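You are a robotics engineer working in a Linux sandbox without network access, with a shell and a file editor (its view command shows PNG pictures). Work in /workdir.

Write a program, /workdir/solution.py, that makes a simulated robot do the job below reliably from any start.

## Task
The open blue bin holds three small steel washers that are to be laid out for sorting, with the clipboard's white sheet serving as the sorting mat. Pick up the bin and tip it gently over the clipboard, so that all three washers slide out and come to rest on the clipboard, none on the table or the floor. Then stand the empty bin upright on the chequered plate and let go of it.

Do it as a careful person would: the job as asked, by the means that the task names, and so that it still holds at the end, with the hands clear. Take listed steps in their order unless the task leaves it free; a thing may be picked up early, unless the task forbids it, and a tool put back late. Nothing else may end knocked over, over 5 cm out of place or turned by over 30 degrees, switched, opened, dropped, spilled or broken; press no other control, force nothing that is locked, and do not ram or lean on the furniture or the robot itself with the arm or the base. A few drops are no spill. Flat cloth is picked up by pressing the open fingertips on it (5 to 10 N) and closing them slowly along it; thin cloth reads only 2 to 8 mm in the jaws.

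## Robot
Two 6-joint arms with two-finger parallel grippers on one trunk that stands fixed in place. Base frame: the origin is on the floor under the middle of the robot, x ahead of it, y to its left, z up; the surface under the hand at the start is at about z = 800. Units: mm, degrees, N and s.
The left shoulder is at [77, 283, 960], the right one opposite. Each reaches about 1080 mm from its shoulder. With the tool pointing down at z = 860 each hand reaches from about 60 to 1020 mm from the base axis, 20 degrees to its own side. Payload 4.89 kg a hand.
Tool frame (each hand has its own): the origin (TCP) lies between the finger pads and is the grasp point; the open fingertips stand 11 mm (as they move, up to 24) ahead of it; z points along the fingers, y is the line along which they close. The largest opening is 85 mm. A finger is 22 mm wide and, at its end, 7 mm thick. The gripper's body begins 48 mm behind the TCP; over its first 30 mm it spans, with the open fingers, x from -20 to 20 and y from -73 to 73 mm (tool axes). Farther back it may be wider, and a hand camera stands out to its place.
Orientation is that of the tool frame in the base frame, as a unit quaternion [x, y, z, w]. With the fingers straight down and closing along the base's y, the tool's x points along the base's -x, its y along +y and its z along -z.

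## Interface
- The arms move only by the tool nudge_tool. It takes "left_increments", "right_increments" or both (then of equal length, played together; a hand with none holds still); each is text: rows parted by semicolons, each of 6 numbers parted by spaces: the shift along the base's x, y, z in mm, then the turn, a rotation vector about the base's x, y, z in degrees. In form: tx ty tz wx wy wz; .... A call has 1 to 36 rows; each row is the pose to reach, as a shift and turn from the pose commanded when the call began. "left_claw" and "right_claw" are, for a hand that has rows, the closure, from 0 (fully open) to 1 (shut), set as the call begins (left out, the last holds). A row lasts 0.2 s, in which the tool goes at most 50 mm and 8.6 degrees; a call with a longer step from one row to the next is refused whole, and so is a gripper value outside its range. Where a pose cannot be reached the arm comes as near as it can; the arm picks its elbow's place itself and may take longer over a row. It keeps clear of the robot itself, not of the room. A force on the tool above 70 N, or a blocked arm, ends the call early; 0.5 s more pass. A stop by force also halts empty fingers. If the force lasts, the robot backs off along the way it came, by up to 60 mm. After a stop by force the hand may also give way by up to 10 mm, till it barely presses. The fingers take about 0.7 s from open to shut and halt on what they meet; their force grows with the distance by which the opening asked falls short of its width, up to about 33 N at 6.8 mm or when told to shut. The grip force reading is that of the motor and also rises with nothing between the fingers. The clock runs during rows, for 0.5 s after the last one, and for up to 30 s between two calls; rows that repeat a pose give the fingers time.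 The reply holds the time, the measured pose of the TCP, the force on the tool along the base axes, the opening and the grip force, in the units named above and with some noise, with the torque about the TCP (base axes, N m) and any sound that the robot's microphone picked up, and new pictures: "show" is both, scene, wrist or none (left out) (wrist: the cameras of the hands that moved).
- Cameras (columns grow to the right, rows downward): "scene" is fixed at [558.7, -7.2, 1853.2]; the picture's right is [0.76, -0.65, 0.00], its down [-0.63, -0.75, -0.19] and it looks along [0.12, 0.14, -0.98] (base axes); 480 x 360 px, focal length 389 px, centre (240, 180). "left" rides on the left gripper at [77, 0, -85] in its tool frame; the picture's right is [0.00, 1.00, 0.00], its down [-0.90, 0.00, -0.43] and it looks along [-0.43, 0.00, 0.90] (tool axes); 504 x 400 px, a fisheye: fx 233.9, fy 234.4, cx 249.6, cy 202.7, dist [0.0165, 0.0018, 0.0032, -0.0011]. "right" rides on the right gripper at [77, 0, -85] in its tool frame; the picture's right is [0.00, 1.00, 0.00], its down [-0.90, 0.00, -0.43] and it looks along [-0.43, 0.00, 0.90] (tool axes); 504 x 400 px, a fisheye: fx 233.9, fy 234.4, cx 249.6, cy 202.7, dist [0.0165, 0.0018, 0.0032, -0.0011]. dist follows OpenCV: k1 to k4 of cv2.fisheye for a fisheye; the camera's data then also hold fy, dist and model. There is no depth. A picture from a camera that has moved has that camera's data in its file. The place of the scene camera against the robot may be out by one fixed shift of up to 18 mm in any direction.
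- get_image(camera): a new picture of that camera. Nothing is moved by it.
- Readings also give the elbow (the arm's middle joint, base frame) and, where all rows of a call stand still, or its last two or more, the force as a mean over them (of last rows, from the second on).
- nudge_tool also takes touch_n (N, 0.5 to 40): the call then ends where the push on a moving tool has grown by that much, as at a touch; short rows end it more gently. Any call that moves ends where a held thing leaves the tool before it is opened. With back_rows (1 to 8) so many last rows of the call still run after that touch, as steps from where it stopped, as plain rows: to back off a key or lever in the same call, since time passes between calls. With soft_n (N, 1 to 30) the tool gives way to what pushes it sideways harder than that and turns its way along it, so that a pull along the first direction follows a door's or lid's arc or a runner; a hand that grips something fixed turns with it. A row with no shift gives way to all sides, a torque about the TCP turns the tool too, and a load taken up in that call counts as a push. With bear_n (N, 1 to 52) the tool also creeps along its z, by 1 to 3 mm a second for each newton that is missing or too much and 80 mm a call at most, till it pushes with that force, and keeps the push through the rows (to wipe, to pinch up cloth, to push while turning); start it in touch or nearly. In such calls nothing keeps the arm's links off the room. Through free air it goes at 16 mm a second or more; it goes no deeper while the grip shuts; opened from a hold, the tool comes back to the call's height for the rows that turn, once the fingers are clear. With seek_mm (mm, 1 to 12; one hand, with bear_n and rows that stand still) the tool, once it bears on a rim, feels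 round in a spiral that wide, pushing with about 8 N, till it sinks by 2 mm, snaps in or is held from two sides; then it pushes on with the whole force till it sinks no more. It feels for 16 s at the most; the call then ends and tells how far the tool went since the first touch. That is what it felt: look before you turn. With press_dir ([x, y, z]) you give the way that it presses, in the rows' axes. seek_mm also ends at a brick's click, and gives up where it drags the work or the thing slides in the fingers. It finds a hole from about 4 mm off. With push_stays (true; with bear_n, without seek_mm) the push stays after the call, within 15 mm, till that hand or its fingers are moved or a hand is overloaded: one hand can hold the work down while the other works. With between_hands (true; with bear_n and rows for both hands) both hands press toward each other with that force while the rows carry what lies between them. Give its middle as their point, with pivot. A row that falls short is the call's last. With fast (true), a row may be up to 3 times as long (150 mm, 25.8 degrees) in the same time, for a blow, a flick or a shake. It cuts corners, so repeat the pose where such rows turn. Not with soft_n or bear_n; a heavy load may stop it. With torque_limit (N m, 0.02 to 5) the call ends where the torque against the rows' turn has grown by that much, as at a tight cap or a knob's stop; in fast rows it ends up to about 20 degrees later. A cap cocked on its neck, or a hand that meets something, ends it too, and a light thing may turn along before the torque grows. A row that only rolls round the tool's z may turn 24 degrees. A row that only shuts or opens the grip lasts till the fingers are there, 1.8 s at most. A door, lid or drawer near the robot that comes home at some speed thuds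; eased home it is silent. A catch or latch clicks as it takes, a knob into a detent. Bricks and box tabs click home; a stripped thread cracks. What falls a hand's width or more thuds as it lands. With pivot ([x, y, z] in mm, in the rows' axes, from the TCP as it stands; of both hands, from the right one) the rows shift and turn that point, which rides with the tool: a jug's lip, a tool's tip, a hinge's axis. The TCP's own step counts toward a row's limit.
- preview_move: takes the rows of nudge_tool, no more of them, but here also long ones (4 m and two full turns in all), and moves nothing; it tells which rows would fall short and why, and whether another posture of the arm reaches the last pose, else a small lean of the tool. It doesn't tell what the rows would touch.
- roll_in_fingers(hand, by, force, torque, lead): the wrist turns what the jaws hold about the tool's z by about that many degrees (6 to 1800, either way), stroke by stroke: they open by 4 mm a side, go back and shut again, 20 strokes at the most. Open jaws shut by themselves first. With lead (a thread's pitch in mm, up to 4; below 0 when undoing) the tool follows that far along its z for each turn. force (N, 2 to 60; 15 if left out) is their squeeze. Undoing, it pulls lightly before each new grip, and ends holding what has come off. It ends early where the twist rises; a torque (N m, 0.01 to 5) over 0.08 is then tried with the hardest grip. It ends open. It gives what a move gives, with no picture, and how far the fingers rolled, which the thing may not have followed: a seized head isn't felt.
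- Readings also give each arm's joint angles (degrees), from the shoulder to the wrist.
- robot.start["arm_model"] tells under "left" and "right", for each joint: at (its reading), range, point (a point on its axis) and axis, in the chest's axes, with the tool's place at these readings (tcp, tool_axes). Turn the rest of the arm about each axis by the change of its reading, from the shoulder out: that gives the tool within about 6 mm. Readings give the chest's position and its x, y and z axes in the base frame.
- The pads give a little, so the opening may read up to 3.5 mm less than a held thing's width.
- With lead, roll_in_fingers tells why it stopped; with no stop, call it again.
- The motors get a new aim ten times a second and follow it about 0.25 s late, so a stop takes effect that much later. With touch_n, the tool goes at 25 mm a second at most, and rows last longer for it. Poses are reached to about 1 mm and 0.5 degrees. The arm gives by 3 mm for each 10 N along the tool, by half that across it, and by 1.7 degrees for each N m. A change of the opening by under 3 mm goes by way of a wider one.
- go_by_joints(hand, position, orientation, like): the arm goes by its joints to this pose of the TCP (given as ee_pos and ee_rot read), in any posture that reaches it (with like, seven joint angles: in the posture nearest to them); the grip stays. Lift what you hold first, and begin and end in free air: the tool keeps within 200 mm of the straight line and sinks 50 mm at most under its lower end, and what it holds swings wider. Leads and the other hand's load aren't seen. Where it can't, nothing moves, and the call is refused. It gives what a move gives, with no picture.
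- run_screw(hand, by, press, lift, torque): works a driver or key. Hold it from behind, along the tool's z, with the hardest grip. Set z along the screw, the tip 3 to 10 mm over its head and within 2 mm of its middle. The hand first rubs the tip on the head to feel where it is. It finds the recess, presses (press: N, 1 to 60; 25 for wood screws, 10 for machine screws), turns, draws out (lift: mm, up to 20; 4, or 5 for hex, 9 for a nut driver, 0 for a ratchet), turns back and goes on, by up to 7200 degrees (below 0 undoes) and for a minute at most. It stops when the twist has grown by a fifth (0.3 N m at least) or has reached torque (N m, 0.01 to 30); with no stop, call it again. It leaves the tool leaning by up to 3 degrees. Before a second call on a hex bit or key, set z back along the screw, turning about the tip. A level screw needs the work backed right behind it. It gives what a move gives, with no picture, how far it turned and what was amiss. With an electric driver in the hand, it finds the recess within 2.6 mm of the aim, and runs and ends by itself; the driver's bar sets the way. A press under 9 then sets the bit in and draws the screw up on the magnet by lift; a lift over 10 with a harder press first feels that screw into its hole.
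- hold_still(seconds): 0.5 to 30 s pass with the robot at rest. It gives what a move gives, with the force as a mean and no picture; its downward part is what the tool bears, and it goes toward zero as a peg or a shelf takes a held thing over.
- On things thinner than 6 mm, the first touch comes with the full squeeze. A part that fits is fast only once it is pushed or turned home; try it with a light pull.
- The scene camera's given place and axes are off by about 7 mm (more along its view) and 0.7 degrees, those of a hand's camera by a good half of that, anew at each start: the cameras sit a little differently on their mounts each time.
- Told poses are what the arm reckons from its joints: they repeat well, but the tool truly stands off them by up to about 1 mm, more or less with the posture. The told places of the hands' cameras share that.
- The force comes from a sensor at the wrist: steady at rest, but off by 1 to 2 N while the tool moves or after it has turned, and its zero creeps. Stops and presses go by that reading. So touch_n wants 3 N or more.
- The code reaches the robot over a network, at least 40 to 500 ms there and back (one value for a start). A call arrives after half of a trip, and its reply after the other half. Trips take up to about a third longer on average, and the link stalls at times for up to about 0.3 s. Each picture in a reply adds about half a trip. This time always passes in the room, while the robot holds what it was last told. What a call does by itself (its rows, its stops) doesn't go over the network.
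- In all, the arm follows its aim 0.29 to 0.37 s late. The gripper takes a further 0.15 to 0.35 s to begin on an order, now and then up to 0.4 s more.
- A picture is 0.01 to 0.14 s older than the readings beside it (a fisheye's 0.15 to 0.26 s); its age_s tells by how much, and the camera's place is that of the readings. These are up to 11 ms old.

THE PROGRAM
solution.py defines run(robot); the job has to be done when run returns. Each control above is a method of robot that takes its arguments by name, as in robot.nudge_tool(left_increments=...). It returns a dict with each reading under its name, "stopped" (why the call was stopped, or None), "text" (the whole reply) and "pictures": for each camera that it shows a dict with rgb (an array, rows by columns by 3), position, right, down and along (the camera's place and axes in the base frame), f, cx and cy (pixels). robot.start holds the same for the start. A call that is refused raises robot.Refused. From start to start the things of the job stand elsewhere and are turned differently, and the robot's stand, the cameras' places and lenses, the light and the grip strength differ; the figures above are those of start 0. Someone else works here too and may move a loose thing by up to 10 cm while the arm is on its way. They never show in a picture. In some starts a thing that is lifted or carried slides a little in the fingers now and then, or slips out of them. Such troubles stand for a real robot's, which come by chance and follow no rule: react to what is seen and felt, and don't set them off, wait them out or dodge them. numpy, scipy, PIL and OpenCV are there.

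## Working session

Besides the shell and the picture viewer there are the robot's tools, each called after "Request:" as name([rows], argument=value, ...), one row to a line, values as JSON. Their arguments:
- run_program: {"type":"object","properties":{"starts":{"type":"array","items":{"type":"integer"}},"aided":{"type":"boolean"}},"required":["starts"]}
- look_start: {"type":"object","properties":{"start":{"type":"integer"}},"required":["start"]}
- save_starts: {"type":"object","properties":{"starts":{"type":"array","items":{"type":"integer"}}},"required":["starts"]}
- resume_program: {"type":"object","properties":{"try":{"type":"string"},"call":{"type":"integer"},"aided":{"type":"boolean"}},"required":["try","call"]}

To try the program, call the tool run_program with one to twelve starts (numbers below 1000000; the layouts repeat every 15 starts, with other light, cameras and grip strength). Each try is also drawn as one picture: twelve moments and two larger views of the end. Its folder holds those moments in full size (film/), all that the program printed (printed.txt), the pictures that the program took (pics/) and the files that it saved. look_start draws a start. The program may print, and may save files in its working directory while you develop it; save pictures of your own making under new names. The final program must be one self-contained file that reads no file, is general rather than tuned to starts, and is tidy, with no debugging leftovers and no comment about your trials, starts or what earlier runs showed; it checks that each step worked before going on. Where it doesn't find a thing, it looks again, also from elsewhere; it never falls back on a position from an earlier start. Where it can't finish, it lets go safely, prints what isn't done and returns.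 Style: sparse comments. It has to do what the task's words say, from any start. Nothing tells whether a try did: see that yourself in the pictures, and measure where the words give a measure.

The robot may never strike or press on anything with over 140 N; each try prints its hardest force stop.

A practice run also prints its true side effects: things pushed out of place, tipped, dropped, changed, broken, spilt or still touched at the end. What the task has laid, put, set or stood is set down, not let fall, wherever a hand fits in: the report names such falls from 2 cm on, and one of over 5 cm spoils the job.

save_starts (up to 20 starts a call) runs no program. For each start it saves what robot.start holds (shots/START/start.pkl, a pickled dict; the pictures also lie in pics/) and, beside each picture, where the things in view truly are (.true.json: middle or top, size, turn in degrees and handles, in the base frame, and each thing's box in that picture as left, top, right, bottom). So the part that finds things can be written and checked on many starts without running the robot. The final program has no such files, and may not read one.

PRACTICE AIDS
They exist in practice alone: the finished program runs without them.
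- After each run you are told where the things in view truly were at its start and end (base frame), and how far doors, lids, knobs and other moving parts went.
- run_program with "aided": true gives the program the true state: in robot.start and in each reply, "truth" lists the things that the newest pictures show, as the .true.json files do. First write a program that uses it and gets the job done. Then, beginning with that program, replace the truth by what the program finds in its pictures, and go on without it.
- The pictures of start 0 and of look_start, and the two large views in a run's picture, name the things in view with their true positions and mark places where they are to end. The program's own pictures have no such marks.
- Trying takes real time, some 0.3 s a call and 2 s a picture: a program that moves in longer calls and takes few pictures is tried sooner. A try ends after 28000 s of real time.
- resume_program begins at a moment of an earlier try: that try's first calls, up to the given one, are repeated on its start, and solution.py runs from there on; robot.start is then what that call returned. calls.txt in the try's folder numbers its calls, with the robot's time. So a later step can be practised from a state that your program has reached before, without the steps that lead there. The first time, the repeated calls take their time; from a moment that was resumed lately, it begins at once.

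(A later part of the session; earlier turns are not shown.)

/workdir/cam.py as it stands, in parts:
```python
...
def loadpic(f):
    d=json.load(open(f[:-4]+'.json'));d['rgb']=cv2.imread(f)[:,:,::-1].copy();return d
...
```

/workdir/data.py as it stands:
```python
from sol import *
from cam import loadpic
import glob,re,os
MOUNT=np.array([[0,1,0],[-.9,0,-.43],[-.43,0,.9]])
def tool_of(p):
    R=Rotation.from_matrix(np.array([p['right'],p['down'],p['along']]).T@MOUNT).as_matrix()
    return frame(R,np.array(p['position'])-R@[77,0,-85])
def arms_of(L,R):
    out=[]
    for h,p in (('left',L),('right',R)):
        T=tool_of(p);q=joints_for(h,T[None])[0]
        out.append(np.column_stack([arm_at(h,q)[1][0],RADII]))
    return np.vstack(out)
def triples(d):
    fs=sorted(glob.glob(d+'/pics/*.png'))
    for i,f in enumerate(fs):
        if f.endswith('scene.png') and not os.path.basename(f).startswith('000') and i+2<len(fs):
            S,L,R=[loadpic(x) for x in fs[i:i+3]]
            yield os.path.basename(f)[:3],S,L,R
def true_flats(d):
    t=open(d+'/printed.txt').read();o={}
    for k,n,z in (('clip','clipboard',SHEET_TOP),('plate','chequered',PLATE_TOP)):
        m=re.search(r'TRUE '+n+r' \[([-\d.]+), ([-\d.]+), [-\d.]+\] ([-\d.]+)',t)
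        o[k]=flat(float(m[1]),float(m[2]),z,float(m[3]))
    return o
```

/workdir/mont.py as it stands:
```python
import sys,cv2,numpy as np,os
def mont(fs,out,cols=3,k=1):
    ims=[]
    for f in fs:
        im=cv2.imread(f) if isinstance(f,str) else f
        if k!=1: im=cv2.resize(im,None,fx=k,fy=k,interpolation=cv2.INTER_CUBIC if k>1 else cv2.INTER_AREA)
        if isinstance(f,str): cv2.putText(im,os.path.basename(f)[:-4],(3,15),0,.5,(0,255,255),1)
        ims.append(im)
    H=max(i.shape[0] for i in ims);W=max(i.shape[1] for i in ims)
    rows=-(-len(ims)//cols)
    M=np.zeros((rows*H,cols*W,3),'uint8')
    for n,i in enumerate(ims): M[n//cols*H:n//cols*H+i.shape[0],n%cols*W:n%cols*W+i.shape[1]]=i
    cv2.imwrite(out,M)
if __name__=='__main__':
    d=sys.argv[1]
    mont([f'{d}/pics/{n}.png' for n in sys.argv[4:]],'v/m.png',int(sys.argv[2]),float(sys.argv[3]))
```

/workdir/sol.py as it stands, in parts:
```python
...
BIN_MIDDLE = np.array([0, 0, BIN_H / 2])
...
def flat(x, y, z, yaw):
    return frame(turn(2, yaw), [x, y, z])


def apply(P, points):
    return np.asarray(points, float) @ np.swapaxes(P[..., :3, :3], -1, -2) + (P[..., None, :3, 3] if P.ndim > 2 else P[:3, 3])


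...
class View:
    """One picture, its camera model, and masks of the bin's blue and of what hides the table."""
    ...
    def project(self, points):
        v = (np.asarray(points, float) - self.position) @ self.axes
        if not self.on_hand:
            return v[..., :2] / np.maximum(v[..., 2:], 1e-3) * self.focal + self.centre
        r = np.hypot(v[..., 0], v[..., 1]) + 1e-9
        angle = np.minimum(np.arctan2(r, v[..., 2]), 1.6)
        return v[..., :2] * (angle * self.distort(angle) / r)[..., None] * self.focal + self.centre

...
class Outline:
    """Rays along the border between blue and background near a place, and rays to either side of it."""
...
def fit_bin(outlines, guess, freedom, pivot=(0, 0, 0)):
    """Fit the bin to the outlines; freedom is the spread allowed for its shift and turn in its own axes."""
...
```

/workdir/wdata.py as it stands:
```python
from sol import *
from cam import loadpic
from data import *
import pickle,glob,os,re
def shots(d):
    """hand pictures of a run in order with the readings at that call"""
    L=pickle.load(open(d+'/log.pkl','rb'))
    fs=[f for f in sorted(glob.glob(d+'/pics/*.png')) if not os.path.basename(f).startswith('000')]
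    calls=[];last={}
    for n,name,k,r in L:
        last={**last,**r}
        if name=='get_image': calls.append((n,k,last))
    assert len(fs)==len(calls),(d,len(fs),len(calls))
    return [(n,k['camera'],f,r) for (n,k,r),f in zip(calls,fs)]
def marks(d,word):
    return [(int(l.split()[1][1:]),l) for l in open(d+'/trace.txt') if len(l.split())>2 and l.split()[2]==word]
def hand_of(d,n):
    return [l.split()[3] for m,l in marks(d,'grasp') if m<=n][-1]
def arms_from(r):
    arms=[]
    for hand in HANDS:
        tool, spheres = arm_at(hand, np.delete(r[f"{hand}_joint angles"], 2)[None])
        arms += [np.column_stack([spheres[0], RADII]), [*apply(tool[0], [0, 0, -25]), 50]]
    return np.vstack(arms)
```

Request:
run_program(starts=[45,46,47,49,50,51,52,53,54,55,56,57], aided=true)

```text
start 45: the program ran to its end; ended at 120 s after 68 calls; force stops 0; side effects: none; picture: runs/019_start45/film.png
truly, at the start (base frame, mm): parts bin middle [730.0, -119.0, 862.0], turned 90.0 degrees; clipboard middle [579.0, 144.0, 809.0], turned 5.0 degrees; washer middle [745.0, -139.0, 805.0], turned -90.0 degrees; washer middle [730.0, -99.0, 805.0], turned -90.0 degrees; washer middle [710.0, -129.0, 805.0], turned -90.0 degrees; chequered calibration plate middle [960.0, 193.0, 810.0], turned 49.0 degrees
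truly, at the end (base frame, mm): parts bin middle [963.0, 189.0, 882.0], turned 139.0 degrees; clipboard middle [579.0, 144.0, 809.0], turned 5.0 degrees; washer middle [618.0, 146.0, 806.0], turned 6.0 degrees; washer middle [560.0, 122.0, 806.0], turned 11.0 degrees; washer middle [586.0, 120.0, 806.0], turned 68.0 degrees; chequered calibration plate middle [960.0, 193.0, 810.0], turned 49.0 degrees

start 46: the program ran to its end; ended at 175 s after 102 calls; force stops 0; side effects: none; picture: runs/019_start46/film.png
truly, at the start (base frame, mm): parts bin middle [730.0, -271.0, 862.0], turned 90.0 degrees; clipboard middle [581.0, 13.0, 809.0], turned 0.0 degrees; washer middle [745.0, -291.0, 805.0], turned -90.0 degrees; washer middle [730.0, -251.0, 805.0], turned -90.0 degrees; washer middle [710.0, -281.0, 805.0], turned -90.0 degrees; chequered calibration plate middle [914.0, 101.0, 810.0], turned -26.0 degrees; upper clamp knob middle [589.0, -646.0, 1109.0], turned to 0.0 degrees (shut 0.0, open 180.0)
truly, at the end (base frame, mm): parts bin middle [902.0, 107.0, 882.0], turned 64.0 degrees; clipboard middle [581.0, 13.0, 809.0], turned 0.0 degrees; washer middle [550.0, -36.0, 806.0], turned -177.0 degrees; washer middle [612.0, -10.0, 806.0], turned -72.0 degrees; washer middle [577.0, -28.0, 806.0], turned -90.0 degrees; chequered calibration plate middle [914.0, 101.0, 810.0], turned -26.0 degrees; camera swivel middle [530.0, -681.0, 1404.0], turned to -0.0 degrees (shut -75.0, open 30.0); depth camera middle [549.0, -670.0, 1475.0], turned to 20.0 degrees (shut 0.0, open 35.0); upper clamp knob middle [589.0, -646.0, 1109.0], turned to 0.0 degrees (shut 0.0, open 180.0); capture button middle [605.0, -659.0, 1513.0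], slid to -0.0 (shut 0.0, open 3.0)
truly, parts that move: upper clamp knob turns from 0 (shut) to 180 (open) degrees: 0 at the start, 0 to 0 on the way, 0 at the end; camera swivel turns from -75 (shut) to 30 (open) degrees: -0 at the start, -0 to -0 on the way, -0 at the end; depth camera turns from 0 (shut) to 35 (open) degrees: 20 at the start, 20 to 20 on the way, 20 at the end; capture button slides from 0 (shut) to 3 (open) mm: -0 at the start, -0 to -0 on the way, -0 at the end

start 47: the program ran to its end; ended at 335 s after 218 calls; force stops 0; side effects: none; picture: runs/019_start47/film.png
truly, at the start (base frame, mm): parts bin middle [780.0, -39.0, 862.0], turned 90.0 degrees; clipboard middle [626.0, 208.0, 809.0], turned -3.0 degrees; washer middle [795.0, -59.0, 805.0], turned -90.0 degrees; washer middle [780.0, -19.0, 805.0], turned -90.0 degrees; washer middle [760.0, -49.0, 805.0], turned -90.0 degrees; chequered calibration plate middle [1116.0, 286.0, 810.0], turned 80.0 degrees
truly, at the end (base frame, mm): parts bin middle [776.0, -47.0, 865.0], turned -137.0 degrees; clipboard middle [626.0, 208.0, 809.0], turned -3.0 degrees; washer middle [670.0, 204.0, 806.0], turned -71.0 degrees; washer middle [618.0, 201.0, 806.0], turned 59.0 degrees; washer middle [651.0, 194.0, 808.0], turned 84.0 degrees; chequered calibration plate middle [1116.0, 286.0, 810.0], turned 80.0 degrees; camera swivel middle [580.0, -681.0, 1404.0], turned to -0.0 degrees (shut -75.0, open 30.0); depth camera middle [599.0, -670.0, 1475.0], turned to 20.0 degrees (shut 0.0, open 35.0); upper clamp knob middle [639.0, -646.0, 1109.0], turned to 0.0 degrees (shut 0.0, open 180.0)
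truly, parts that move: camera swivel turns from -75 (shut) to 30 (open) degrees: -0 at the start, -0 to -0 on the way, -0 at the end; depth camera turns from 0 (shut) to 35 (open) degrees: 20 at the start, 20 to 20 on the way, 20 at the end; upper clamp knob turns from 0 (shut) to 180 (open) degrees: 0 at the start, 0 to 0 on the way, 0 at the end
Stopped: too many tries failed.
Not done: the bin does not stand on the plate.

start 49: the program ran to its end; ended at 70 s after 35 calls; force stops 0; side effects: none; picture: runs/019_start49/film.png
truly, at the start (base frame, mm): parts bin middle [828.0, -140.0, 862.0], turned 90.0 degrees; clipboard middle [629.0, 187.0, 809.0], turned -126.0 degrees; washer middle [843.0, -160.0, 805.0], turned -90.0 degrees; washer middle [828.0, -120.0, 805.0], turned -90.0 degrees; washer middle [808.0, -150.0, 805.0], turned -90.0 degrees; chequered calibration plate middle [1093.0, 244.0, 810.0], turned 141.0 degrees
truly, at the end (base frame, mm): parts bin middle [775.0, 78.0, 875.0], turned -101.0 degrees; clipboard middle [629.0, 187.0, 809.0], turned -126.0 degrees; washer middle [587.0, 172.0, 806.0], turned 65.0 degrees; chequered calibration plate middle [1093.0, 244.0, 810.0], turned 141.0 degrees; camera swivel middle [530.0, -731.0, 1404.0], turned to -0.0 degrees (shut -75.0, open 30.0)
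truly, parts that move: camera swivel turns from -75 (shut) to 30 (open) degrees: -0 at the start, -0 to -0 on the way, -0 at the end
Stopped: no grasp of the bin is within reach.
Not done: the washers have not been tipped onto the clipboard.
Not done: the bin does not stand on the plate.

start 50: the program ran to its end; ended at 142 s after 92 calls; force stops 0; side effects: none; picture: runs/019_start50/film.png
truly, at the start (base frame, mm): parts bin middle [680.0, -261.0, 862.0], turned 90.0 degrees; clipboard middle [623.0, 70.0, 809.0], turned 140.0 degrees; washer middle [695.0, -281.0, 805.0], turned -90.0 degrees; washer middle [680.0, -241.0, 805.0], turned -90.0 degrees; washer middle [660.0, -271.0, 805.0], turned -90.0 degrees; chequered calibration plate middle [937.0, 171.0, 810.0], turned 103.0 degrees; upper clamp knob middle [539.0, -646.0, 1109.0], turned to 0.0 degrees (shut 0.0, open 180.0)
truly, at the end (base frame, mm): parts bin middle [942.0, 175.0, 882.0], turned 164.0 degrees; clipboard middle [622.0, 70.0, 809.0], turned 140.0 degrees; washer middle [667.0, 105.0, 806.0], turned 28.0 degrees; washer middle [603.0, 87.0, 806.0], turned -5.0 degrees; washer middle [637.0, 99.0, 806.0], turned -58.0 degrees; chequered calibration plate middle [937.0, 171.0, 810.0], turned 103.0 degrees; camera swivel middle [480.0, -681.0, 1404.0], turned to -0.0 degrees (shut -75.0, open 30.0); upper clamp knob middle [539.0, -646.0, 1109.0], turned to 0.0 degrees (shut 0.0, open 180.0); depth camera middle [499.0, -670.0, 1475.0], turned to 20.0 degrees (shut 0.0, open 35.0)
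truly, parts that move: upper clamp knob turns from 0 (shut) to 180 (open) degrees: 0 at the start, 0 to 0 on the way, 0 at the end; camera swivel turns from -75 (shut) to 30 (open) degrees: -0 at the start, -0 to -0 on the way, -0 at the end; depth camera turns from 0 (shut) to 35 (open) degrees: 20 at the start, 20 to 20 on the way, 20 at the end

start 51: the program ran to its end; ended at 80 s after 45 calls; force stops 0; side effects: none; picture: runs/019_start51/film.png
truly, at the start (base frame, mm): parts bin middle [730.0, -170.0, 862.0], turned 90.0 degrees; clipboard middle [630.0, 143.0, 809.0], turned 54.0 degrees; washer middle [745.0, -190.0, 805.0], turned -90.0 degrees; washer middle [730.0, -150.0, 805.0], turned -90.0 degrees; washer middle [710.0, -180.0, 805.0], turned -90.0 degrees; chequered calibration plate middle [988.0, 108.0, 810.0], turned 20.0 degrees
truly, at the end (base frame, mm): parts bin middle [988.0, 106.0, 882.0], turned 109.0 degrees; clipboard middle [630.0, 143.0, 809.0], turned 54.0 degrees; washer middle [667.0, 139.0, 806.0], turned 19.0 degrees; washer middle [609.0, 117.0, 806.0], turned -12.0 degrees; washer middle [641.0, 137.0, 806.0], turned 19.0 degrees; chequered calibration plate middle [988.0, 108.0, 810.0], turned 20.0 degrees; camera swivel middle [530.0, -731.0, 1404.0], turned to -0.0 degrees (shut -75.0, open 30.0)
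truly, parts that move: camera swivel turns from -75 (shut) to 30 (open) degrees: -0 at the start, -0 to -0 on the way, -0 at the end

start 52: the program ran to its end; ended at 88 s after 45 calls; force stops 0; side effects: none; picture: runs/019_start52/film.png
truly, at the start (base frame, mm): parts bin middle [745.0, -190.0, 862.0], turned 90.0 degrees; clipboard middle [555.0, 94.0, 809.0], turned -19.0 degrees; washer middle [760.0, -210.0, 805.0], turned -90.0 degrees; washer middle [745.0, -170.0, 805.0], turned -90.0 degrees; washer middle [725.0, -200.0, 805.0], turned -90.0 degrees; chequered calibration plate middle [879.0, 312.0, 810.0], turned 77.0 degrees
truly, at the end (base frame, mm): parts bin middle [880.0, 308.0, 882.0], turned 169.0 degrees; clipboard middle [555.0, 94.0, 809.0], turned -19.0 degrees; washer middle [590.0, 68.0, 806.0], turned -16.0 degrees; washer middle [540.0, 69.0, 806.0], turned 4.0 degrees; washer middle [560.0, 75.0, 808.0], turned 41.0 degrees; chequered calibration plate middle [879.0, 312.0, 810.0], turned 77.0 degrees

start 53: the program ran to its end; ended at 104 s after 53 calls; force stops 0; side effects: none; picture: runs/019_start53/film.png
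truly, at the start (base frame, mm): parts bin middle [730.0, -231.0, 862.0], turned 90.0 degrees; clipboard middle [604.0, 112.0, 809.0], turned 17.0 degrees; washer middle [745.0, -251.0, 805.0], turned -90.0 degrees; washer middle [730.0, -211.0, 805.0], turned -90.0 degrees; washer middle [710.0, -241.0, 805.0], turned -90.0 degrees; chequered calibration plate middle [1028.0, 34.0, 810.0], turned -98.0 degrees
truly, at the end (base frame, mm): parts bin middle [1028.0, 29.0, 882.0], turned 97.0 degrees; clipboard middle [604.0, 112.0, 809.0], turned 17.0 degrees; washer middle [645.0, 85.0, 806.0], turned -30.0 degrees; washer middle [595.0, 98.0, 806.0], turned 0.0 degrees; washer middle [623.0, 107.0, 806.0], turned 90.0 degrees; chequered calibration plate middle [1028.0, 34.0, 810.0], turned -98.0 degrees; camera swivel middle [530.0, -731.0, 1404.0], turned to -0.0 degrees (shut -75.0, open 30.0)
truly, parts that move: camera swivel turns from -75 (shut) to 30 (open) degrees: -0 at the start, -0 to -0 on the way, -0 at the end

start 54: the program ran to its end; ended at 104 s after 58 calls; force stops 0; side effects: none; picture: runs/019_start54/film.png
truly, at the start (base frame, mm): parts bin middle [784.0, -140.0, 862.0], turned 90.0 degrees; clipboard middle [621.0, 199.0, 809.0], turned -89.0 degrees; washer middle [799.0, -160.0, 805.0], turned -90.0 degrees; washer middle [784.0, -120.0, 805.0], turned -90.0 degrees; washer middle [764.0, -150.0, 805.0], turned -90.0 degrees; chequered calibration plate middle [1041.0, 247.0, 810.0], turned -80.0 degrees
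truly, at the end (base frame, mm): parts bin middle [1039.0, 252.0, 882.0], turned 10.0 degrees; clipboard middle [621.0, 199.0, 809.0], turned -89.0 degrees; washer middle [597.0, 225.0, 806.0], turned 41.0 degrees; washer middle [555.0, 176.0, 806.0], turned 108.0 degrees; washer middle [575.0, 201.0, 806.0], turned 156.0 degrees; chequered calibration plate middle [1041.0, 247.0, 810.0], turned -80.0 degrees; camera swivel middle [530.0, -731.0, 1404.0], turned to -0.0 degrees (shut -75.0, open 30.0)
truly, parts that move: camera swivel turns from -75 (shut) to 30 (open) degrees: -0 at the start, -0 to -0 on the way, -0 at the end

start 55: the program ran to its end; ended at 212 s after 138 calls; force stops 0; side effects: none; picture: runs/019_start55/film.png
truly, at the start (base frame, mm): parts bin middle [680.0, -179.0, 862.0], turned 90.0 degrees; clipboard middle [555.0, 73.0, 809.0], turned -162.0 degrees; washer middle [695.0, -199.0, 805.0], turned -90.0 degrees; washer middle [680.0, -159.0, 805.0], turned -90.0 degrees; washer middle [660.0, -189.0, 805.0], turned -90.0 degrees; chequered calibration plate middle [876.0, 178.0, 810.0], turned 126.0 degrees
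truly, at the end (base frame, mm): parts bin middle [872.0, 180.0, 882.0], turned 36.0 degrees; clipboard middle [555.0, 73.0, 809.0], turned -162.0 degrees; washer middle [543.0, 119.0, 806.0], turned -19.0 degrees; washer middle [460.0, 129.0, 806.0], turned 64.0 degrees; washer middle [522.0, 130.0, 806.0], turned -2.0 degrees; chequered calibration plate middle [876.0, 178.0, 810.0], turned 126.0 degrees; camera swivel middle [480.0, -681.0, 1404.0], turned to -0.0 degrees (shut -75.0, open 30.0); upper clamp knob middle [539.0, -645.0, 1109.0], turned to 0.0 degrees (shut 0.0, open 180.0); depth camera middle [499.0, -670.0, 1475.0], turned to 20.0 degrees (shut 0.0, open 35.0)
truly, parts that move: camera swivel turns from -75 (shut) to 30 (open) degrees: -0 at the start, -0 to -0 on the way, -0 at the end; upper clamp knob turns from 0 (shut) to 180 (open) degrees: 0 at the start, 0 to 0 on the way, 0 at the end; depth camera turns from 0 (shut) to 35 (open) degrees: 20 at the start, 20 to 20 on the way, 20 at the end

start 56: the program ran to its end; ended at 316 s after 192 calls; force stops 0; side effects: chequer plate was pushed out of place; picture: runs/019_start56/film.png
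truly, at the start (base frame, mm): parts bin middle [780.0, -9.0, 862.0], turned 90.0 degrees; clipboard middle [693.0, 473.0, 809.0], turned 41.0 degrees; washer middle [795.0, -29.0, 805.0], turned -90.0 degrees; washer middle [780.0, 11.0, 805.0], turned -90.0 degrees; washer middle [760.0, -19.0, 805.0], turned -90.0 degrees; chequered calibration plate middle [1073.0, 341.0, 810.0], turned 88.0 degrees
truly, at the end (base frame, mm): parts bin middle [783.0, -24.0, 862.0], turned 154.0 degrees; clipboard middle [693.0, 473.0, 809.0], turned 41.0 degrees; washer middle [655.0, 451.0, 806.0], turned 63.0 degrees; washer middle [642.0, 430.0, 806.0], turned 25.0 degrees; washer middle [664.0, 422.0, 806.0], turned 54.0 degrees; chequered calibration plate middle [1226.0, 287.0, 810.0], turned 68.0 degrees; camera swivel middle [580.0, -681.0, 1404.0], turned to -0.0 degrees (shut -75.0, open 30.0); depth camera middle [599.0, -670.0, 1475.0], turned to 20.0 degrees (shut 0.0, open 35.0); upper clamp knob middle [639.0, -646.0, 1109.0], turned to 0.0 degrees (shut 0.0, open 180.0)
truly, parts that move: upper clamp knob turns from 0 (shut) to 180 (open) degrees: 0 at the start, 0 to 0 on the way, 0 at the end; camera swivel turns from -75 (shut) to 30 (open) degrees: -0 at the start, -0 to -0 on the way, -0 at the end; depth camera turns from 0 (shut) to 35 (open) degrees: 20 at the start, 20 to 20 on the way, 20 at the end
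Stopped: too many tries failed.
Not done: the bin does not stand on the plate.

start 57: the program ran to its end; ended at 97 s after 48 calls; force stops 0; side effects: none; picture: runs/019_start57/film.png
truly, at the start (base frame, mm): parts bin middle [670.0, 187.0, 862.0], turned -90.0 degrees; clipboard middle [659.0, -232.0, 809.0], turned -115.0 degrees; washer middle [655.0, 207.0, 805.0], turned 90.0 degrees; washer middle [670.0, 167.0, 805.0], turned 90.0 degrees; washer middle [690.0, 197.0, 805.0], turned 90.0 degrees; chequered calibration plate middle [349.0, 22.0, 810.0], turned -89.0 degrees; yellow cylinder middle [330.0, -453.0, 896.0], turned 90.0 degrees
truly, at the end (base frame, mm): parts bin middle [351.0, 15.0, 882.0], turned -178.0 degrees; clipboard middle [659.0, -232.0, 809.0], turned -115.0 degrees; washer middle [674.0, -232.0, 806.0], turned -60.0 degrees; washer middle [639.0, -197.0, 806.0], turned -31.0 degrees; washer middle [641.0, -232.0, 806.0], turned 31.0 degrees; chequered calibration plate middle [348.0, 21.0, 810.0], turned -89.0 degrees; yellow cylinder middle [330.0, -453.0, 896.0], turned 90.0 degrees
```

```bash
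cd /workdir; python3 summ.py 019; echo; cut -c1-170 runs/019_start47/trace.txt | sed -n 18,140p
```

```text
019_start45 down T 6.78 z894.20 REGRASP@50.2 down T -0.08 z898.50 w3/119 low T 820.2 W3
019_start46 down T 1.90 z894.40 [t1 x-1 z+5 r+1] REGRASP@53.1 down T -1.29 z899.60 low T 802.1 REGRASP@91.1 down T -0.94 z894.30 [t115 x+1 z+0 r+4] w1/115 w1/118 [t1 x-2 z+4 r+0] low T 819.3 W3
019_start47 down T -2.43 z893.80 [t29 x-29 z+39 r+32] [t21 x+6 z+14 r-17] low T 799.5 REGRASP@72.9 down T -0.33 z901.00 [t3 x-3 z+11 r-3] low T 803.1 REGRASP@117.7 down T -0.83 z900.80 w3/119 low T 803.0 REGRASP@172.3 down T 0.57 z896.50 low T 803.1 REGRASP@194.6 down T -0.24 z896.70 low T 802.9 REGRASP@216.4 down T -0.07 z896.60 low T 802.9 REGRASP@238.3 down T -0.03 z896.70 low T 802.9 REGRASP@260.5 down T 0.18 z896.70 low T 803.0 REGRASP@283.1 down T -0.25 z896.40 low T 806.0 REGRASP@306.6 down T -0.94 z896.50 low T 802.5 REGRASP@329.1
019_start49 down T -2.23 z894.50 OUT REGRASP@68.3
019_start50 down T -2.20 z894.00 REGRASP@62.0 down T -9.71 z901.20 REGRASP@76.5 down T -6.18 z906.30 REGRASP@86.5 down T -1.77 z898.70 w3/119 low T 820.2 W3
019_start51 down T -3.69 z893.50 w3/118 low T 827.0 W3
019_start52 down T -2.04 z893.80 w3/118 low T 824.3 W3
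019_start53 down T 6.14 z893.80 w2/119 [t72 x-1 z+1 r+4] w2/122 [t1 x+0 z+7 r+0] low T 819.5 W3
019_start54 down T -1.05 z894.10 [t40 x-2 z+6 r+0] [t91 x-25 z-2 r+3] w0/91 w0/121 low T 822.0 W3
019_start55 down T 3.00 z894.90 low T 799.9 REGRASP@34.6 down T 1.40 z894.60 low T 800.1 REGRASP@55.9 down T 0.39 z894.70 REGRASP@105.5 down T 0.97 z919.60 [t5 x-8 z+43 r-2] low T 795.6 REGRASP@144.2 down T 2.39 z894.40 w3/117 [t2 x-5 z+8 r+1] low T 818.3 W3
019_start56 down T 1.32 z893.70 w3/119 [t3 x+3 z+54 r-2] LOST-plate OUT REGRASP@85.4 down T 1.28 z902.20 OUT REGRASP@113.8 down T -5.56 z893.50 low T 802.7 REGRASP@147.4 down T -0.38 z893.40 low T 802.4 REGRASP@170.8 down T -0.46 z893.20 low T 802.7 REGRASP@193.8 down T -0.92 z893.30 low T 801.9 REGRASP@218.1 down T -0.97 z893.20 low T 803.3 REGRASP@240.9 down T -0.32 z893.30 low T 802.7 REGRASP@263.9 down T -0.46 z893.50 low T 802.4 REGRASP@287.1 down T -0.93 z893.10 low T 800.7 REGRASP@309.3 MOVED-chequered
019_start57 down T 3.32 z893.50 [t78 x-42 z+1 r-2] w3/118 low T 821.7 W3

 28.0 #12 to sheet 5.12 (90.41 [-0.0, 0.0, -0.0])
           TRUE parts bin [623.0, 155.0, 919.0] -180.0 2
 34.6 #16 hold 0.99 <620 154 857.4 y90.3 t2.1 r0.1> <-41 69 97.5 y179.9 t140.2 r1.5>
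 34.6 #16 track sheet 0.25 0.25 <622 204 y-3>
           TRUE parts bin [625.0, 141.0, 966.0] -180.0 39
 39.9 #20 hold 0.96 <621 102 916.3 y90.5 t39.7 r0.3> <-42 70 98.2 y179.5 t140.0 r1.8>
 39.9 #20 track sheet 0.55 0.55 <622 200 y-3>
           TRUE parts bin [625.0, 128.0, 965.0] -180.0 76
DROP NOW
           TRUE parts bin [622.0, 131.0, 931.0] -180.0 76
           TRUE parts bin [625.0, 132.0, 931.0] -180.0 76
GAP 2.7
           TRUE parts bin [625.0, 177.0, 913.0] -179.0 28
 53.8 #28 hold 0.99 <618 148 857.8 y90.2 t28.7 r1.5> <-71 71 137.4 y-179.5 t172.2 r3.4>
 55.9 #29 track sheet 0.21 0.21 <622 200 y-3>
           TRUE parts bin [603.0, 169.0, 893.0] 178.0 17
           TRUE parts bin [754.0, -44.0, 889.0] 179.0 24
 62.9 #32 hold 0.79 <726 -49 829.3 y88.9 t21.1 r21.1> <-65 75 151.0 y-178.8 t154.9 r24.4>
           TRUE parts bin [754.0, -45.0, 866.0] 178.0 3
 68.8 #34 stopped stopped in row 19 (left hand): the force on the tool changed by as much as was asked; the commanded 
 68.8 #34 lowered True <748 -48 799.5 y88.6 t0.3 r0.3>
           TRUE parts bin [751.0, -46.0, 865.0] 178.0 1
 72.9 #36 regrasp
 72.9 #39 track sheet 0.77 0.77 <618 200 y-3>
 72.9 #39 track plate 0.49 0.51 <1114 268 y80>
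 72.9 #39 grasp right <-40 72 98.6 y-180.0 t135.0 r0.0> <748 -48 799.5 y88.6 t0.3 r0.3> <618 200 y-3> <1114 268 y80> [1140.6, 592.5]
 72.9 #39 travel left 0.00
 80.3 #40 travel right 0.00
 85.6 #42 refit 1.00 <746 -42 803.8 y88.0 t1.6 r0.1>
 91.1 #44 down True -0.33 901.00
 91.1 #45 refit 1.00 <747 -42 804.0 y88.1 t2.0 r0.1>
           TRUE parts bin [748.0, -47.0, 865.0] 177.0 1
 93.9 #47 closed 1.00 <744 -43 803.6 y87.0 t1.6 r0.1> <-40 69 99.0 y-179.4 t135.0 r0.6> 50.80
           TRUE parts bin [744.0, -54.0, 899.0] 177.0 4
 96.1 #51 hold 1.00 <741 -52 838.8 y88.3 t2.7 r2.4> <-34 72 118.2 y179.7 t133.6 r2.2>
 98.1 #52 track sheet 1.17 1.17 <622 200 y-3>
           TRUE parts bin [745.0, -53.0, 923.0] 178.0 0
 99.9 #53 to sheet 13.41 (133.22 [-0.0, -0.0, -0.0])
           TRUE parts bin [646.0, 161.0, 911.0] -137.0 3
103.0 #57 hold 1.00 <644 159 849.5 y133.2 t3.2 r0.1> <-37 72 128.9 y179.7 t130.3 r2.5>
103.0 #57 track sheet 0.29 0.29 <622 196 y-3>
           TRUE parts bin [646.0, 161.0, 923.0] -137.0 0
           TRUE parts bin [785.0, -40.0, 922.0] -137.0 0
108.5 #60 hold 0.99 <781 -38 860.8 y133.0 t0.4 r-0.4> <-38 71 130.0 y179.9 t130.2 r2.2>
           TRUE parts bin [785.0, -39.0, 865.0] -137.0 1
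113.1 #61 stopped stopped in row 18 (right hand): the force on the tool changed by as much as was asked; the commanded
113.1 #61 lowered True <781 -37 803.1 y133.0 t0.8 r-0.4>
117.7 #63 regrasp
117.7 #66 track sheet 1.21 1.21 <622 200 y-3>
117.7 #66 track plate 1.12 1.13 <1110 280 y80>
117.7 #66 grasp right <-40 72 98.6 y-180.0 t135.0 r0.0> <781 -37 803.1 y133.0 t0.8 r-0.4> <622 200 y-3> <1110 280 y80> [1140.6, 592.5]
117.7 #66 travel right 0.00
121.2 #68 refit 1.00 <780 -37 804.1 y133.1 t1.6 r0.1>
125.6 #69 down True -0.83 900.80
125.6 #70 refit 1.00 <781 -36 803.7 y133.1 t1.9 r0.0>
128.6 #72 closed 1.00 <780 -37 803.6 y132.6 t1.6 r0.0> <-41 71 98.8 y-179.6 t135.3 r0.5> 50.80
           TRUE parts bin [782.0, -41.0, 920.0] -137.0 3
130.8 #76 hold 1.00 <778 -40 858.2 y133.1 t2.2 r2.2> <-41 72 99.2 y180.0 t135.1 r1.7>
130.8 #76 track sheet 1.08 1.08 <622 200 y-3>
130.8 #76 to sheet 13.04 (133.08 [-0.0, -0.0, -0.0])
           TRUE parts bin [645.0, 161.0, 924.0] -137.0 0
135.2 #80 hold 1.00 <643 162 863.0 y133.1 t0.1 r-0.1> <-40 72 98.7 y179.9 t135.2 r2.1>
135.2 #80 track sheet 0.36 0.36 <622 196 y-4>
           TRUE parts bin [656.0, 146.0, 967.0] -137.0 40
140.2 #84 hold 0.89 <681 118 916.8 y133.4 t39.7 r-0.2> <-41 72 99.4 y179.6 t135.0 r1.7>
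140.2 #84 track sheet 0.65 0.65 <622 200 y-3>
           TRUE parts bin [661.0, 142.0, 967.0] -137.0 76
144.7 #88 hold 1.00 <702 99 948.1 y133.2 t75.9 r0.3> <-40 73 99.9 y179.4 t135.5 r1.5>
144.7 #88 track sheet 0.51 0.51 <622 200 y-3>
           TRUE parts bin [606.0, 204.0, 949.0] -137.0 119
152.7 #90 hold 1.00 <643 163 976.5 y133.1 t118.6 r-0.0> <-40 72 98.9 y179.5 t135.6 r1.7>
           TRUE parts bin [661.0, 142.0, 978.0] -137.0 76
155.8 #92 hold 1.00 <702 99 959.5 y133.5 t75.8 r0.1> <-41 73 100.1 y179.4 t136.3 r1.5>
155.8 #92 washers 3 118.64
           TRUE parts bin [645.0, 160.0, 923.0] -138.0 1
159.4 #96 hold 1.00 <642 161 861.7 y132.4 t0.7 r0.7> <-40 72 99.5 y179.8 t136.6 r2.0>
159.4 #96 track plate 0.85 0.85 <1114 276 y80>
159.4 #96 to plate inf None
           TRUE parts bin [784.0, -41.0, 924.0] -138.0 0
163.4 #98 hold 1.00 <781 -38 862.1 y132.3 t0.0 r-0.0> <-40 72 99.1 y179.9 t136.1 r2.0>
           TRUE parts bin [783.0, -40.0, 865.0] -138.0 1
168.2 #99 stopped stopped in row 19 (right hand): the force on the tool changed by as much as was asked; the commanded
168.2 #99 lowered True <781 -38 803.0 y132.3 t0.4 r-0.3>
172.3 #101 regrasp
172.3 #104 track sheet 1.12 1.12 <622 200 y-3>
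172.3 #104 track plate 1.02 1.02 <1114 280 y80>
172.3 #104 grasp right <-15 72 93.7 y-180.0 t142.0 r0.0> <781 -38 803.0 y132.3 t0.4 r-0.3> <622 200 y-3> <1114 280 y80> [1140.6, 592.5]
172.3 #104 travel right 0.15
175.6 #106 refit 1.00 <780 -37 803.0 y132.2 t1.6 r-0.2>
180.0 #107 down True 0.57 896.50
180.0 #108 refit 1.00 <780 -37 803.3 y132.1 t1.9 r-0.0>
182.8 #110 closed 1.00 <780 -38 803.1 y131.7 t1.5 r-0.1> <-14 72 94.2 y-179.5 t142.2 r0.7> 50.80
           TRUE parts bin [782.0, -41.0, 921.0] -137.0 2
184.8 #114 hold 1.00 <779 -40 858.9 y132.3 t1.7 r1.7> <-14 73 94.5 y-179.8 t142.2 r1.6>
184.8 #114 track plate 0.86 0.86 <1114 276 y80>
184.8 #114 to plate inf None
           TRUE parts bin [782.0, -41.0, 865.0] -137.0 1
190.5 #115 stopped stopped in row 19 (right hand): the force on the tool changed by as much as was asked; the commanded
190.5 #115 lowered True <781 -39 803.1 y132.1 t0.5 r-0.5>
194.6 #117 regrasp
194.6 #120 track sheet 1.15 1.15 <622 200 y-3>
194.6 #120 track plate 0.91 0.91 <1114 280 y80>
194.6 #120 grasp right <-15 72 93.7 y-180.0 t142.0 r0.0> <781 -39 803.1 y132.1 t0.5 r-0.5> <622 200 y-3> <1114 280 y80> [1140.6, 592.5]
194.6 #120 travel right 0.15
197.7 #122 refit 1.00 <778 -38 803.5 y132.7 t1.9 r0.2>
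202.1 #123 down True -0.24 896.70
202.1 #124 refit 1.00 <779 -37 803.3 y132.4 t1.8 r0.0>
204.9 #126 closed 1.00 <779 -37 803.0 y132.2 t1.4 r0.0> <-16 72 95.0 y-179.7 t141.5 r0.1> 50.80
           TRUE parts bin [781.0, -42.0, 920.0] -137.0 3
206.9 #130 hold 1.00 <777 -41 857.7 y132.3 t2.3 r2.3> <-15 72 95.2 y-179.9 t141.6 r1.5>
206.9 #130 track plate 0.85 0.85 <1114 276 y80>
206.9 #130 to plate inf None
           TRUE parts bin [781.0, -42.0, 865.0] -137.0 1
212.3 #131 stopped stopped in row 18 (right hand): the force on the tool changed by as much as was asked; the commanded
212.3 #131 lowered True <780 -40 802.9 y132.3 t0.7 r-0.7>
216.4 #133 regrasp
216.4 #136 track sheet 1.15 1.15 <622 200 y-3>
216.4 #136 track plate 0.94 0.94 <1114 280 y80>
216.4 #136 grasp right <-15 72 93.7 y-180.0 t142.0 r0.0> <780 -40 802.9 y132.3 t0.7 r-0.7> <622 200 y-3> <1114 280 y80> [1140.6, 592.5]
216.4 #136 travel right 0.15
219.5 #138 refit 1.00 <777 -39 803.3 y132.3 t1.6 r0.1>
223.9 #139 down True -0.07 896.60
223.9 #140 refit 1.00 <778 -39 803.1 y132.2 t1.6 r0.0>
```

```bash
cd /workdir && cut -c1-170 runs/019_start56/trace.txt | sed -n 25,120p; echo; cut -c1-170 runs/019_start49/trace.txt | tail -14
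```

```text
 39.4 #20 track sheet 0.25 0.25 <694 468 y42>
           TRUE parts bin [734.0, 408.0, 961.0] -148.0 76
 44.1 #24 hold 0.96 <764 355 946.8 y120.7 t75.4 r0.8> <-12 75 91.5 y176.9 t143.2 r4.2>
 44.1 #24 track sheet 0.26 0.26 <690 468 y43>
           TRUE parts bin [690.0, 477.0, 945.0] -146.0 120
 52.5 #26 hold 0.95 <718 430 976.3 y121.2 t119.3 r0.5> <-13 74 92.0 y176.8 t143.1 r3.6>
           TRUE parts bin [729.0, 408.0, 976.0] -149.0 77
 55.5 #28 hold 0.96 <759 354 961.9 y119.4 t75.6 r0.2> <-12 75 92.3 y176.7 t143.4 r4.2>
 55.5 #28 washers 3 119.35
           TRUE parts bin [715.0, 432.0, 925.0] -153.0 3
 59.0 #32 hold 0.96 <717 430 863.2 y119.0 t1.0 r-0.9> <-12 74 92.3 y177.7 t143.6 r3.3>
 59.0 #32 track plate 0.88 0.88 <1074 344 y89>
 59.0 #32 to plate 3.48 <1074 344 y59>
           TRUE parts bin [883.0, 393.0, 918.0] 179.0 1
DROP NOW
           TRUE parts bin [885.0, 383.0, 866.0] 177.0 2
           TRUE parts bin [883.0, 383.0, 866.0] 177.0 2
GAP 2.7
           TRUE parts bin [1075.0, 353.0, 865.0] 159.0 2
           TRUE chequered [1225.0, 287.0, 810.0] 69.0 0
 72.7 #40 hold 0.98 <1069 352 805.1 y67.8 t2.7 r2.5> <-9 74 146.1 y168.6 t141.7 r5.4>
 74.8 #41 track plate 0.01 0.20 None
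           TRUE parts bin [1061.0, 356.0, 862.0] 160.0 0
 76.7 #42 stopped stopped in row 4 (left hand): the held thing left the tool; the commanded pose is now the measured o
 79.0 #43 travel left 0.48
 85.4 #44 regrasp
 85.4 #47 track sheet 1.06 1.06 <698 468 y41>
 85.4 #47 find bin 0.97 <1055 358 802.4 y70.1 t2.7 r2.6>
 85.4 #47 find plate 0.73 <1230 284 y69>
 85.4 #47 grasp left <-15 72 98.6 y-180.0 t135.0 r0.0> <1055 358 802.4 y70.1 t2.7 r2.6> <698 468 y41> <1230 284 y69> [1100.5, 604.5]
 85.4 #47 travel left 0.53
 95.0 #49 refit 1.00 <1058 353 802.2 y69.8 t0.2 r0.0>
100.8 #50 down True 1.28 902.20
100.8 #51 refit 1.00 <1061 354 800.2 y69.4 t1.2 r-1.0>
103.7 #53 closed 1.00 <1060 355 800.2 y69.3 t1.4 r-1.2> <-19 70 104.1 y-179.4 t134.5 r-0.4> 3.00
           TRUE parts bin [1059.0, 336.0, 862.0] 153.0 0
106.7 #54 stopped stopped in row 5 (left hand): the held thing left the tool; the commanded pose is now the measured o
107.6 #55 travel left 0.63
113.8 #56 regrasp
113.8 #59 track sheet 1.08 1.08 <694 468 y41>
113.8 #59 track plate 0.67 0.67 <1230 280 y68>
113.8 #59 find bin 0.98 <1053 335 804.7 y63.3 t0.7 r-0.4>
113.8 #59 grasp left <-15 72 93.7 y-180.0 t142.0 r0.0> <1053 335 804.7 y63.3 t0.7 r-0.4> <694 468 y41> <1230 280 y68> [1100.5, 604.5]
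113.8 #59 travel left 0.15
122.8 #61 refit 1.00 <1056 333 804.0 y63.2 t1.2 r0.9>
127.6 #62 down True -5.56 893.50
127.6 #63 refit 1.00 <1059 333 802.3 y63.3 t1.2 r-0.7>
130.4 #65 closed 1.00 <1060 333 801.5 y62.7 t0.9 r-0.6> <-17 73 93.2 y-179.5 t141.9 r-0.7> 3.00
           TRUE parts bin [1057.0, 337.0, 919.0] 153.0 4
132.6 #69 hold 0.95 <1054 337 857.8 y62.3 t2.2 r1.9> <-19 71 94.1 y-179.3 t141.2 r0.2>
132.6 #69 track plate 0.63 0.64 <1230 280 y68>
132.6 #69 to plate inf None
           TRUE parts bin [781.0, -15.0, 923.0] 153.0 2
138.1 #71 hold 0.94 <781 -14 861.8 y62.3 t0.4 r-0.1> <-19 71 94.2 y-179.1 t141.5 r0.3>
           TRUE parts bin [781.0, -16.0, 865.0] 153.0 1
143.0 #72 stopped stopped in row 19 (left hand): the force on the tool changed by as much as was asked; the commanded 
143.0 #72 lowered True <781 -16 802.7 y62.1 t0.7 r-0.6>
           TRUE parts bin [781.0, -15.0, 862.0] 154.0 0
147.4 #74 regrasp
147.4 #77 track sheet 0.90 0.90 <694 460 y42>
147.4 #77 track plate 0.98 0.98 <1222 284 y68>
147.4 #77 grasp left <-15 72 93.7 y-180.0 t142.0 r0.0> <781 -16 802.7 y62.1 t0.7 r-0.6> <694 460 y42> <1222 284 y68> [1100.5, 604.5]
147.4 #77 travel left 0.15
151.1 #79 refit 1.00 <782 -17 801.2 y63.4 t1.4 r-1.0>
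155.7 #80 down True -0.38 893.40
155.7 #81 refit 0.94 <782 -17 801.0 y63.0 t1.4 r-1.1>
158.6 #83 closed 0.95 <781 -16 800.8 y62.8 t1.8 r-1.4> <-16 71 94.2 y-179.5 t141.7 r-0.1> 3.00
           TRUE parts bin [780.0, -15.0, 922.0] 154.0 2
160.9 #87 hold 0.96 <780 -15 860.7 y62.5 t0.6 r0.4> <-17 72 93.9 y-179.3 t141.6 r0.1>
160.9 #87 track plate 0.94 0.94 <1226 284 y68>
160.9 #87 to plate inf None
           TRUE parts bin [781.0, -17.0, 865.0] 153.0 1
166.6 #88 stopped stopped in row 18 (left hand): the force on the tool changed by as much as was asked; the commanded 
166.6 #88 lowered True <782 -16 802.4 y62.5 t0.6 r-0.6>
           TRUE parts bin [781.0, -17.0, 862.0] 153.0 0
170.8 #90 regrasp
170.8 #93 track sheet 0.93 0.93 <694 464 y42>
170.8 #93 track plate 0.97 0.97 <1226 284 y68>
170.8 #93 grasp left <-15 72 93.7 y-180.0 t142.0 r0.0> <782 -16 802.4 y62.5 t0.6 r-0.6> <694 464 y42> <1226 284 y68> [1100.5, 604.5]
170.8 #93 travel left 0.15
174.4 #95 refit 1.00 <782 -20 801.4 y62.9 t1.5 r-1.3>
179.1 #96 down True -0.46 893.20
179.1 #97 refit 0.90 <782 -19 801.7 y62.5 t1.5 r-1.1>
181.8 #99 closed 0.99 <782 -19 801.6 y62.5 t1.6 r-1.2> <-16 72 93.0 y-179.3 t142.0 r-0.2> 2.70
           TRUE parts bin [781.0, -17.0, 922.0] 153.0 2
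184.0 #103 hold 0.96 <781 -16 860.7 y62.5 t0.4 r0.4> <-17 72 93.9 y-179.3 t141.9 r0.3>
184.0 #103 track plate 0.93 0.93 <1226 284 y68>
184.0 #103 to plate inf None
           TRUE parts bin [782.0, -18.0, 865.0] 153.0 1
189.7 #104 stopped stopped in row 19 (left hand): the force on the tool changed by as much as was asked; the commanded 
189.7 #104 lowered True <782 -18 802.7 y62.3 t0.6 r-0.4>
           TRUE parts bin [781.0, -17.0, 862.0] 154.0 0
193.8 #106 regrasp
193.8 #109 track sheet 0.92 0.92 <694 464 y42>
193.8 #109 track plate 0.94 0.94 <1226 284 y68>
193.8 #109 grasp left <-15 72 93.7 y-180.0 t142.0 r0.0> <782 -18 802.7 y62.3 t0.6 r-0.4> <694 464 y42> <1226 284 y68> [1100.5, 604.5]

 47.5 #25 hold 1.00 <696 117 949.3 y136.5 t75.8 r0.0> <-38 -71 92.8 y179.9 t142.2 r-1.5>
 47.5 #25 track sheet 0.45 0.45 <626 188 y-125>
           TRUE parts bin [624.0, 184.0, 942.0] -134.0 100
DROP NOW
           TRUE parts bin [653.0, 160.0, 932.0] -137.0 75
           TRUE parts bin [651.0, 154.0, 932.0] -135.0 75
GAP 1.7
           TRUE parts bin [775.0, 78.0, 875.0] -101.0 6
 62.6 #30 stopped stopped in row 5 (left hand): the held thing left the tool; the commanded pose is now the measured o
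 64.8 #31 travel left 0.00
 68.3 #32 regrasp
 68.3 #35 track sheet 0.63 0.63 <622 188 y-126>
 68.3 #35 track plate 1.15 1.15 <1090 240 y142>
 68.3 #35 find bin 0.99 <771 76 810.6 y168.8 t5.3 r-2.1>
```

```bash
cd /workdir && ls runs | cut -c1-3 | uniq -c | tr '\n' ' '; for b in 011 012 013 014 015 016 017; do python3 summ.py $b 2>/dev/null| cut -c1-220; done
```

```text
      1 002       1 003       2 004       2 008       2 009       6 010       6 011       1 012       8 013       1 014      12 015       1 016      12 017       1 018      12 019 013_start0 
013_start3 
013_start5 
013_start7 
013_start9 
013_start10 
013_start12 
013_start13 
014_start10 down T -5.52 z894.50 w3/116 [t3 x+5 z+18 r+3] low T 819.1 W3
015_start15 down T -8.32 z894.30 [t72 x+0 z+2 r+4] q0.63 [t71 x-4 z+4 r+5] w3/116 [t2 x+5 z-7 r-1] low T 827.9 W3
015_start16 down T 1.96 z894.00 [t0 x-1 z+7 r+0] w3/116 [t0 x+0 z+6 r+0] low T 822.1 W3
015_start17 down T -2.10 z894.10 [t1 x-1 z+5 r+0] [t37 x-3 z+4 r+2] [t72 x-3 z+1 r+4] w3/116 [t0 x+0 z+5 r+1] [t0 x+1 z+10 r-0] low T 821.0 W3
015_start18 down T -1.86 z894.20 w3/116 low T 820.6 W3
015_start19 down T 4.06 z894.20 [t6 x-7 z+14 r-6] [t9 x+2 z+16 r-9] REGRASP@48.1 down T -0.99 z894.00 [t5 x-5 z+12 r-5] w3/116 [t3 x-3 z+7 r+4] [t4 x+3 z+5 r-5] low T 820.9 W3
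015_start20 down T 4.93 z894.40 [t1 x+2 z+12 r+1] [t73 x-1 z+3 r+4] [t71 x+2 z-0 r+5] w3/116 low T 821.8 W3
015_start21 down T 4.38 z893.30 [t0 x-2 z+5 r+0] w3/116 [t0 x+1 z+7 r-0] low T 818.2 W3
015_start22 down T 1.49 z894.30 [t0 x+2 z+5 r+0] w3/115 [t1 x+2 z+14 r+0] low T 820.7 W3
015_start23 down T -6.22 z893.20 [t73 x-3 z+3 r+3] w3/116 [t1 x-1 z+9 r+2] low T 818.2 W3
015_start24 down T -2.60 z894.80 w3/116 low T 821.7 W3
015_start26 down F -9.90 z897.80 w3/116 low T 833.1 W3
015_start27 down T -3.48 z893.80 REGRASP@29.7 down T -0.41 z893.40 REGRASP@52.3 down T 0.48 z893.90 [t2 x+2 z+7 r+1] w3/115 low T 820.9 SHORT SHORT SHORT SHORT SHORT SHORT SHORT
016_start25 down T -3.36 z893.80 w3/118 low T 824.4 W3
017_start30 down T -4.61 z894.60 w3/118 LOST-plate low T 841.3 low T 841.3 REGRASP@87.0 down F -21.80 z916.40 REGRASP@99.2 down F -22.36 z915.90 LOST-plate low T 842.1 low T 842.1 REGRASP@136.9 MOVED-chequered
017_start31 down T -1.14 z893.10 [t31 x-4 z+1 r+9] w3/116 low T 855.5 low T 854.9 W3 down T 4.23 z893.70 low T 799.6 REGRASP@131.3 down T -0.81 z894.00 low T 800.3 REGRASP@156.3 down T -1.28 z893.70 low T 800.2 REGRASP@1
017_start32 down T -7.29 z898.70 REGRASP@46.1 down T -2.43 z903.20 w2/119 w3/125 low T 817.0 W3
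017_start33 down T 2.19 z894.20 REGRASP@52.3
017_start34 REGRASP@14.6 down T 0.25 z894.20 w3/119 low T 820.2 W3
017_start35 down T 3.24 z893.00 [t1 x+0 z+9 r+1] w3/119 low T 825.9 W3
017_start36 down T 2.42 z894.00 REGRASP@36.6 down T -3.92 z894.20 [t0 x-3 z+5 r+0] w3/117 [t3 x-3 z+5 r+3] [t3 x+7 z-3 r+1] low T 824.9 W3
017_start37 down T -8.23 z894.10 REGRASP@39.3 down T 0.40 z900.00 q0.68 w3/120 low T 820.8 W3
017_start38 down T -2.10 z898.20 w3/119 REGRASP@81.2 down T -3.51 z904.20 low T 819.1 W3 MOVED-chequered
017_start39 down T -2.40 z893.60 w3/120 low T 822.7 W3
017_start43 down T -0.00 z894.20 [t1 x-2 z+5 r+1] w2/119 w2/123 low T 820.7 W2
017_start44 down T -6.98 z894.60 REGRASP@58.8 REGRASP@70.3 REGRASP@76.3 REGRASP@82.1 REGRASP@87.3 REGRASP@92.5 REGRASP@98.3 REGRASP@104.2 REGRASP@109.7 REGRASP@114.9
```

```bash
cd /workdir && cat > t_in.py <<'E'
from wdata import *
from mont import mont
import sys
def pose_of(l):
    m=re.findall(r'<([-\d]+) ([-\d]+) ([-\d.]+) y([-\d.]+) t([-\d.]+) r([-\d.]+)>',l)
    return m
def inside(pat):
    out=[]
    for d in sorted(glob.glob(pat)):
        S=shots(d);ws=marks(d,'washers')
        if not ws: continue
        hs=marks(d,'hold')
        for kind,sel in (('full',[x for x in hs if x[0]<ws[0][0]][:2][-1:]),('empty',[x for x in hs if x[0]>ws[-1][0]][:1])):
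            for n,l in sel:
                h=hand_of(d,n)
                k=[s for s in S if s[1]==h and s[0]<=n][-1]
                v=View(loadpic(k[2]),arms_from(k[3]))
                m=pose_of(l)
                if len(m)<2: continue
                x,y,z,yaw,t,r=map(float,m[0])
                if t>20: continue
                g=flat(x,y,z,yaw)
                pose,q=fit_bin([Outline(v,apply(g,BIN_MIDDLE),400)],g,np.array([15,15,15,5,15,5]),(0,0,60))
                out.append((d[5:],kind,v,pose,k[2]))
    return out
if __name__=='__main__':
    D=inside(sys.argv[1]);ims=[]
    for name,kind,v,pose,f in D:
        im=cv2.imread(f)
        P=np.array([[108,-67,3],[108,67,3],[-108,67,3],[-108,-67,3],[108,-67,3]])
        P=np.concatenate([np.linspace(a,b,12) for a,b in zip(P[:-1],P[1:])])
        cv2.polylines(im,[v.project(apply(pose,P)).astype(np.int32)],True,(0,255,0),1)
        cv2.putText(im,name+kind,(3,12),0,.5,(0,255,255),1)
        ims.append(cv2.resize(im,None,fx=.75,fy=.75,interpolation=cv2.INTER_AREA))
    mont(ims[:16],'v/m.png',4)
E
python3 t_in.py 'runs/019_start5*'
```

```text
(no output)
```

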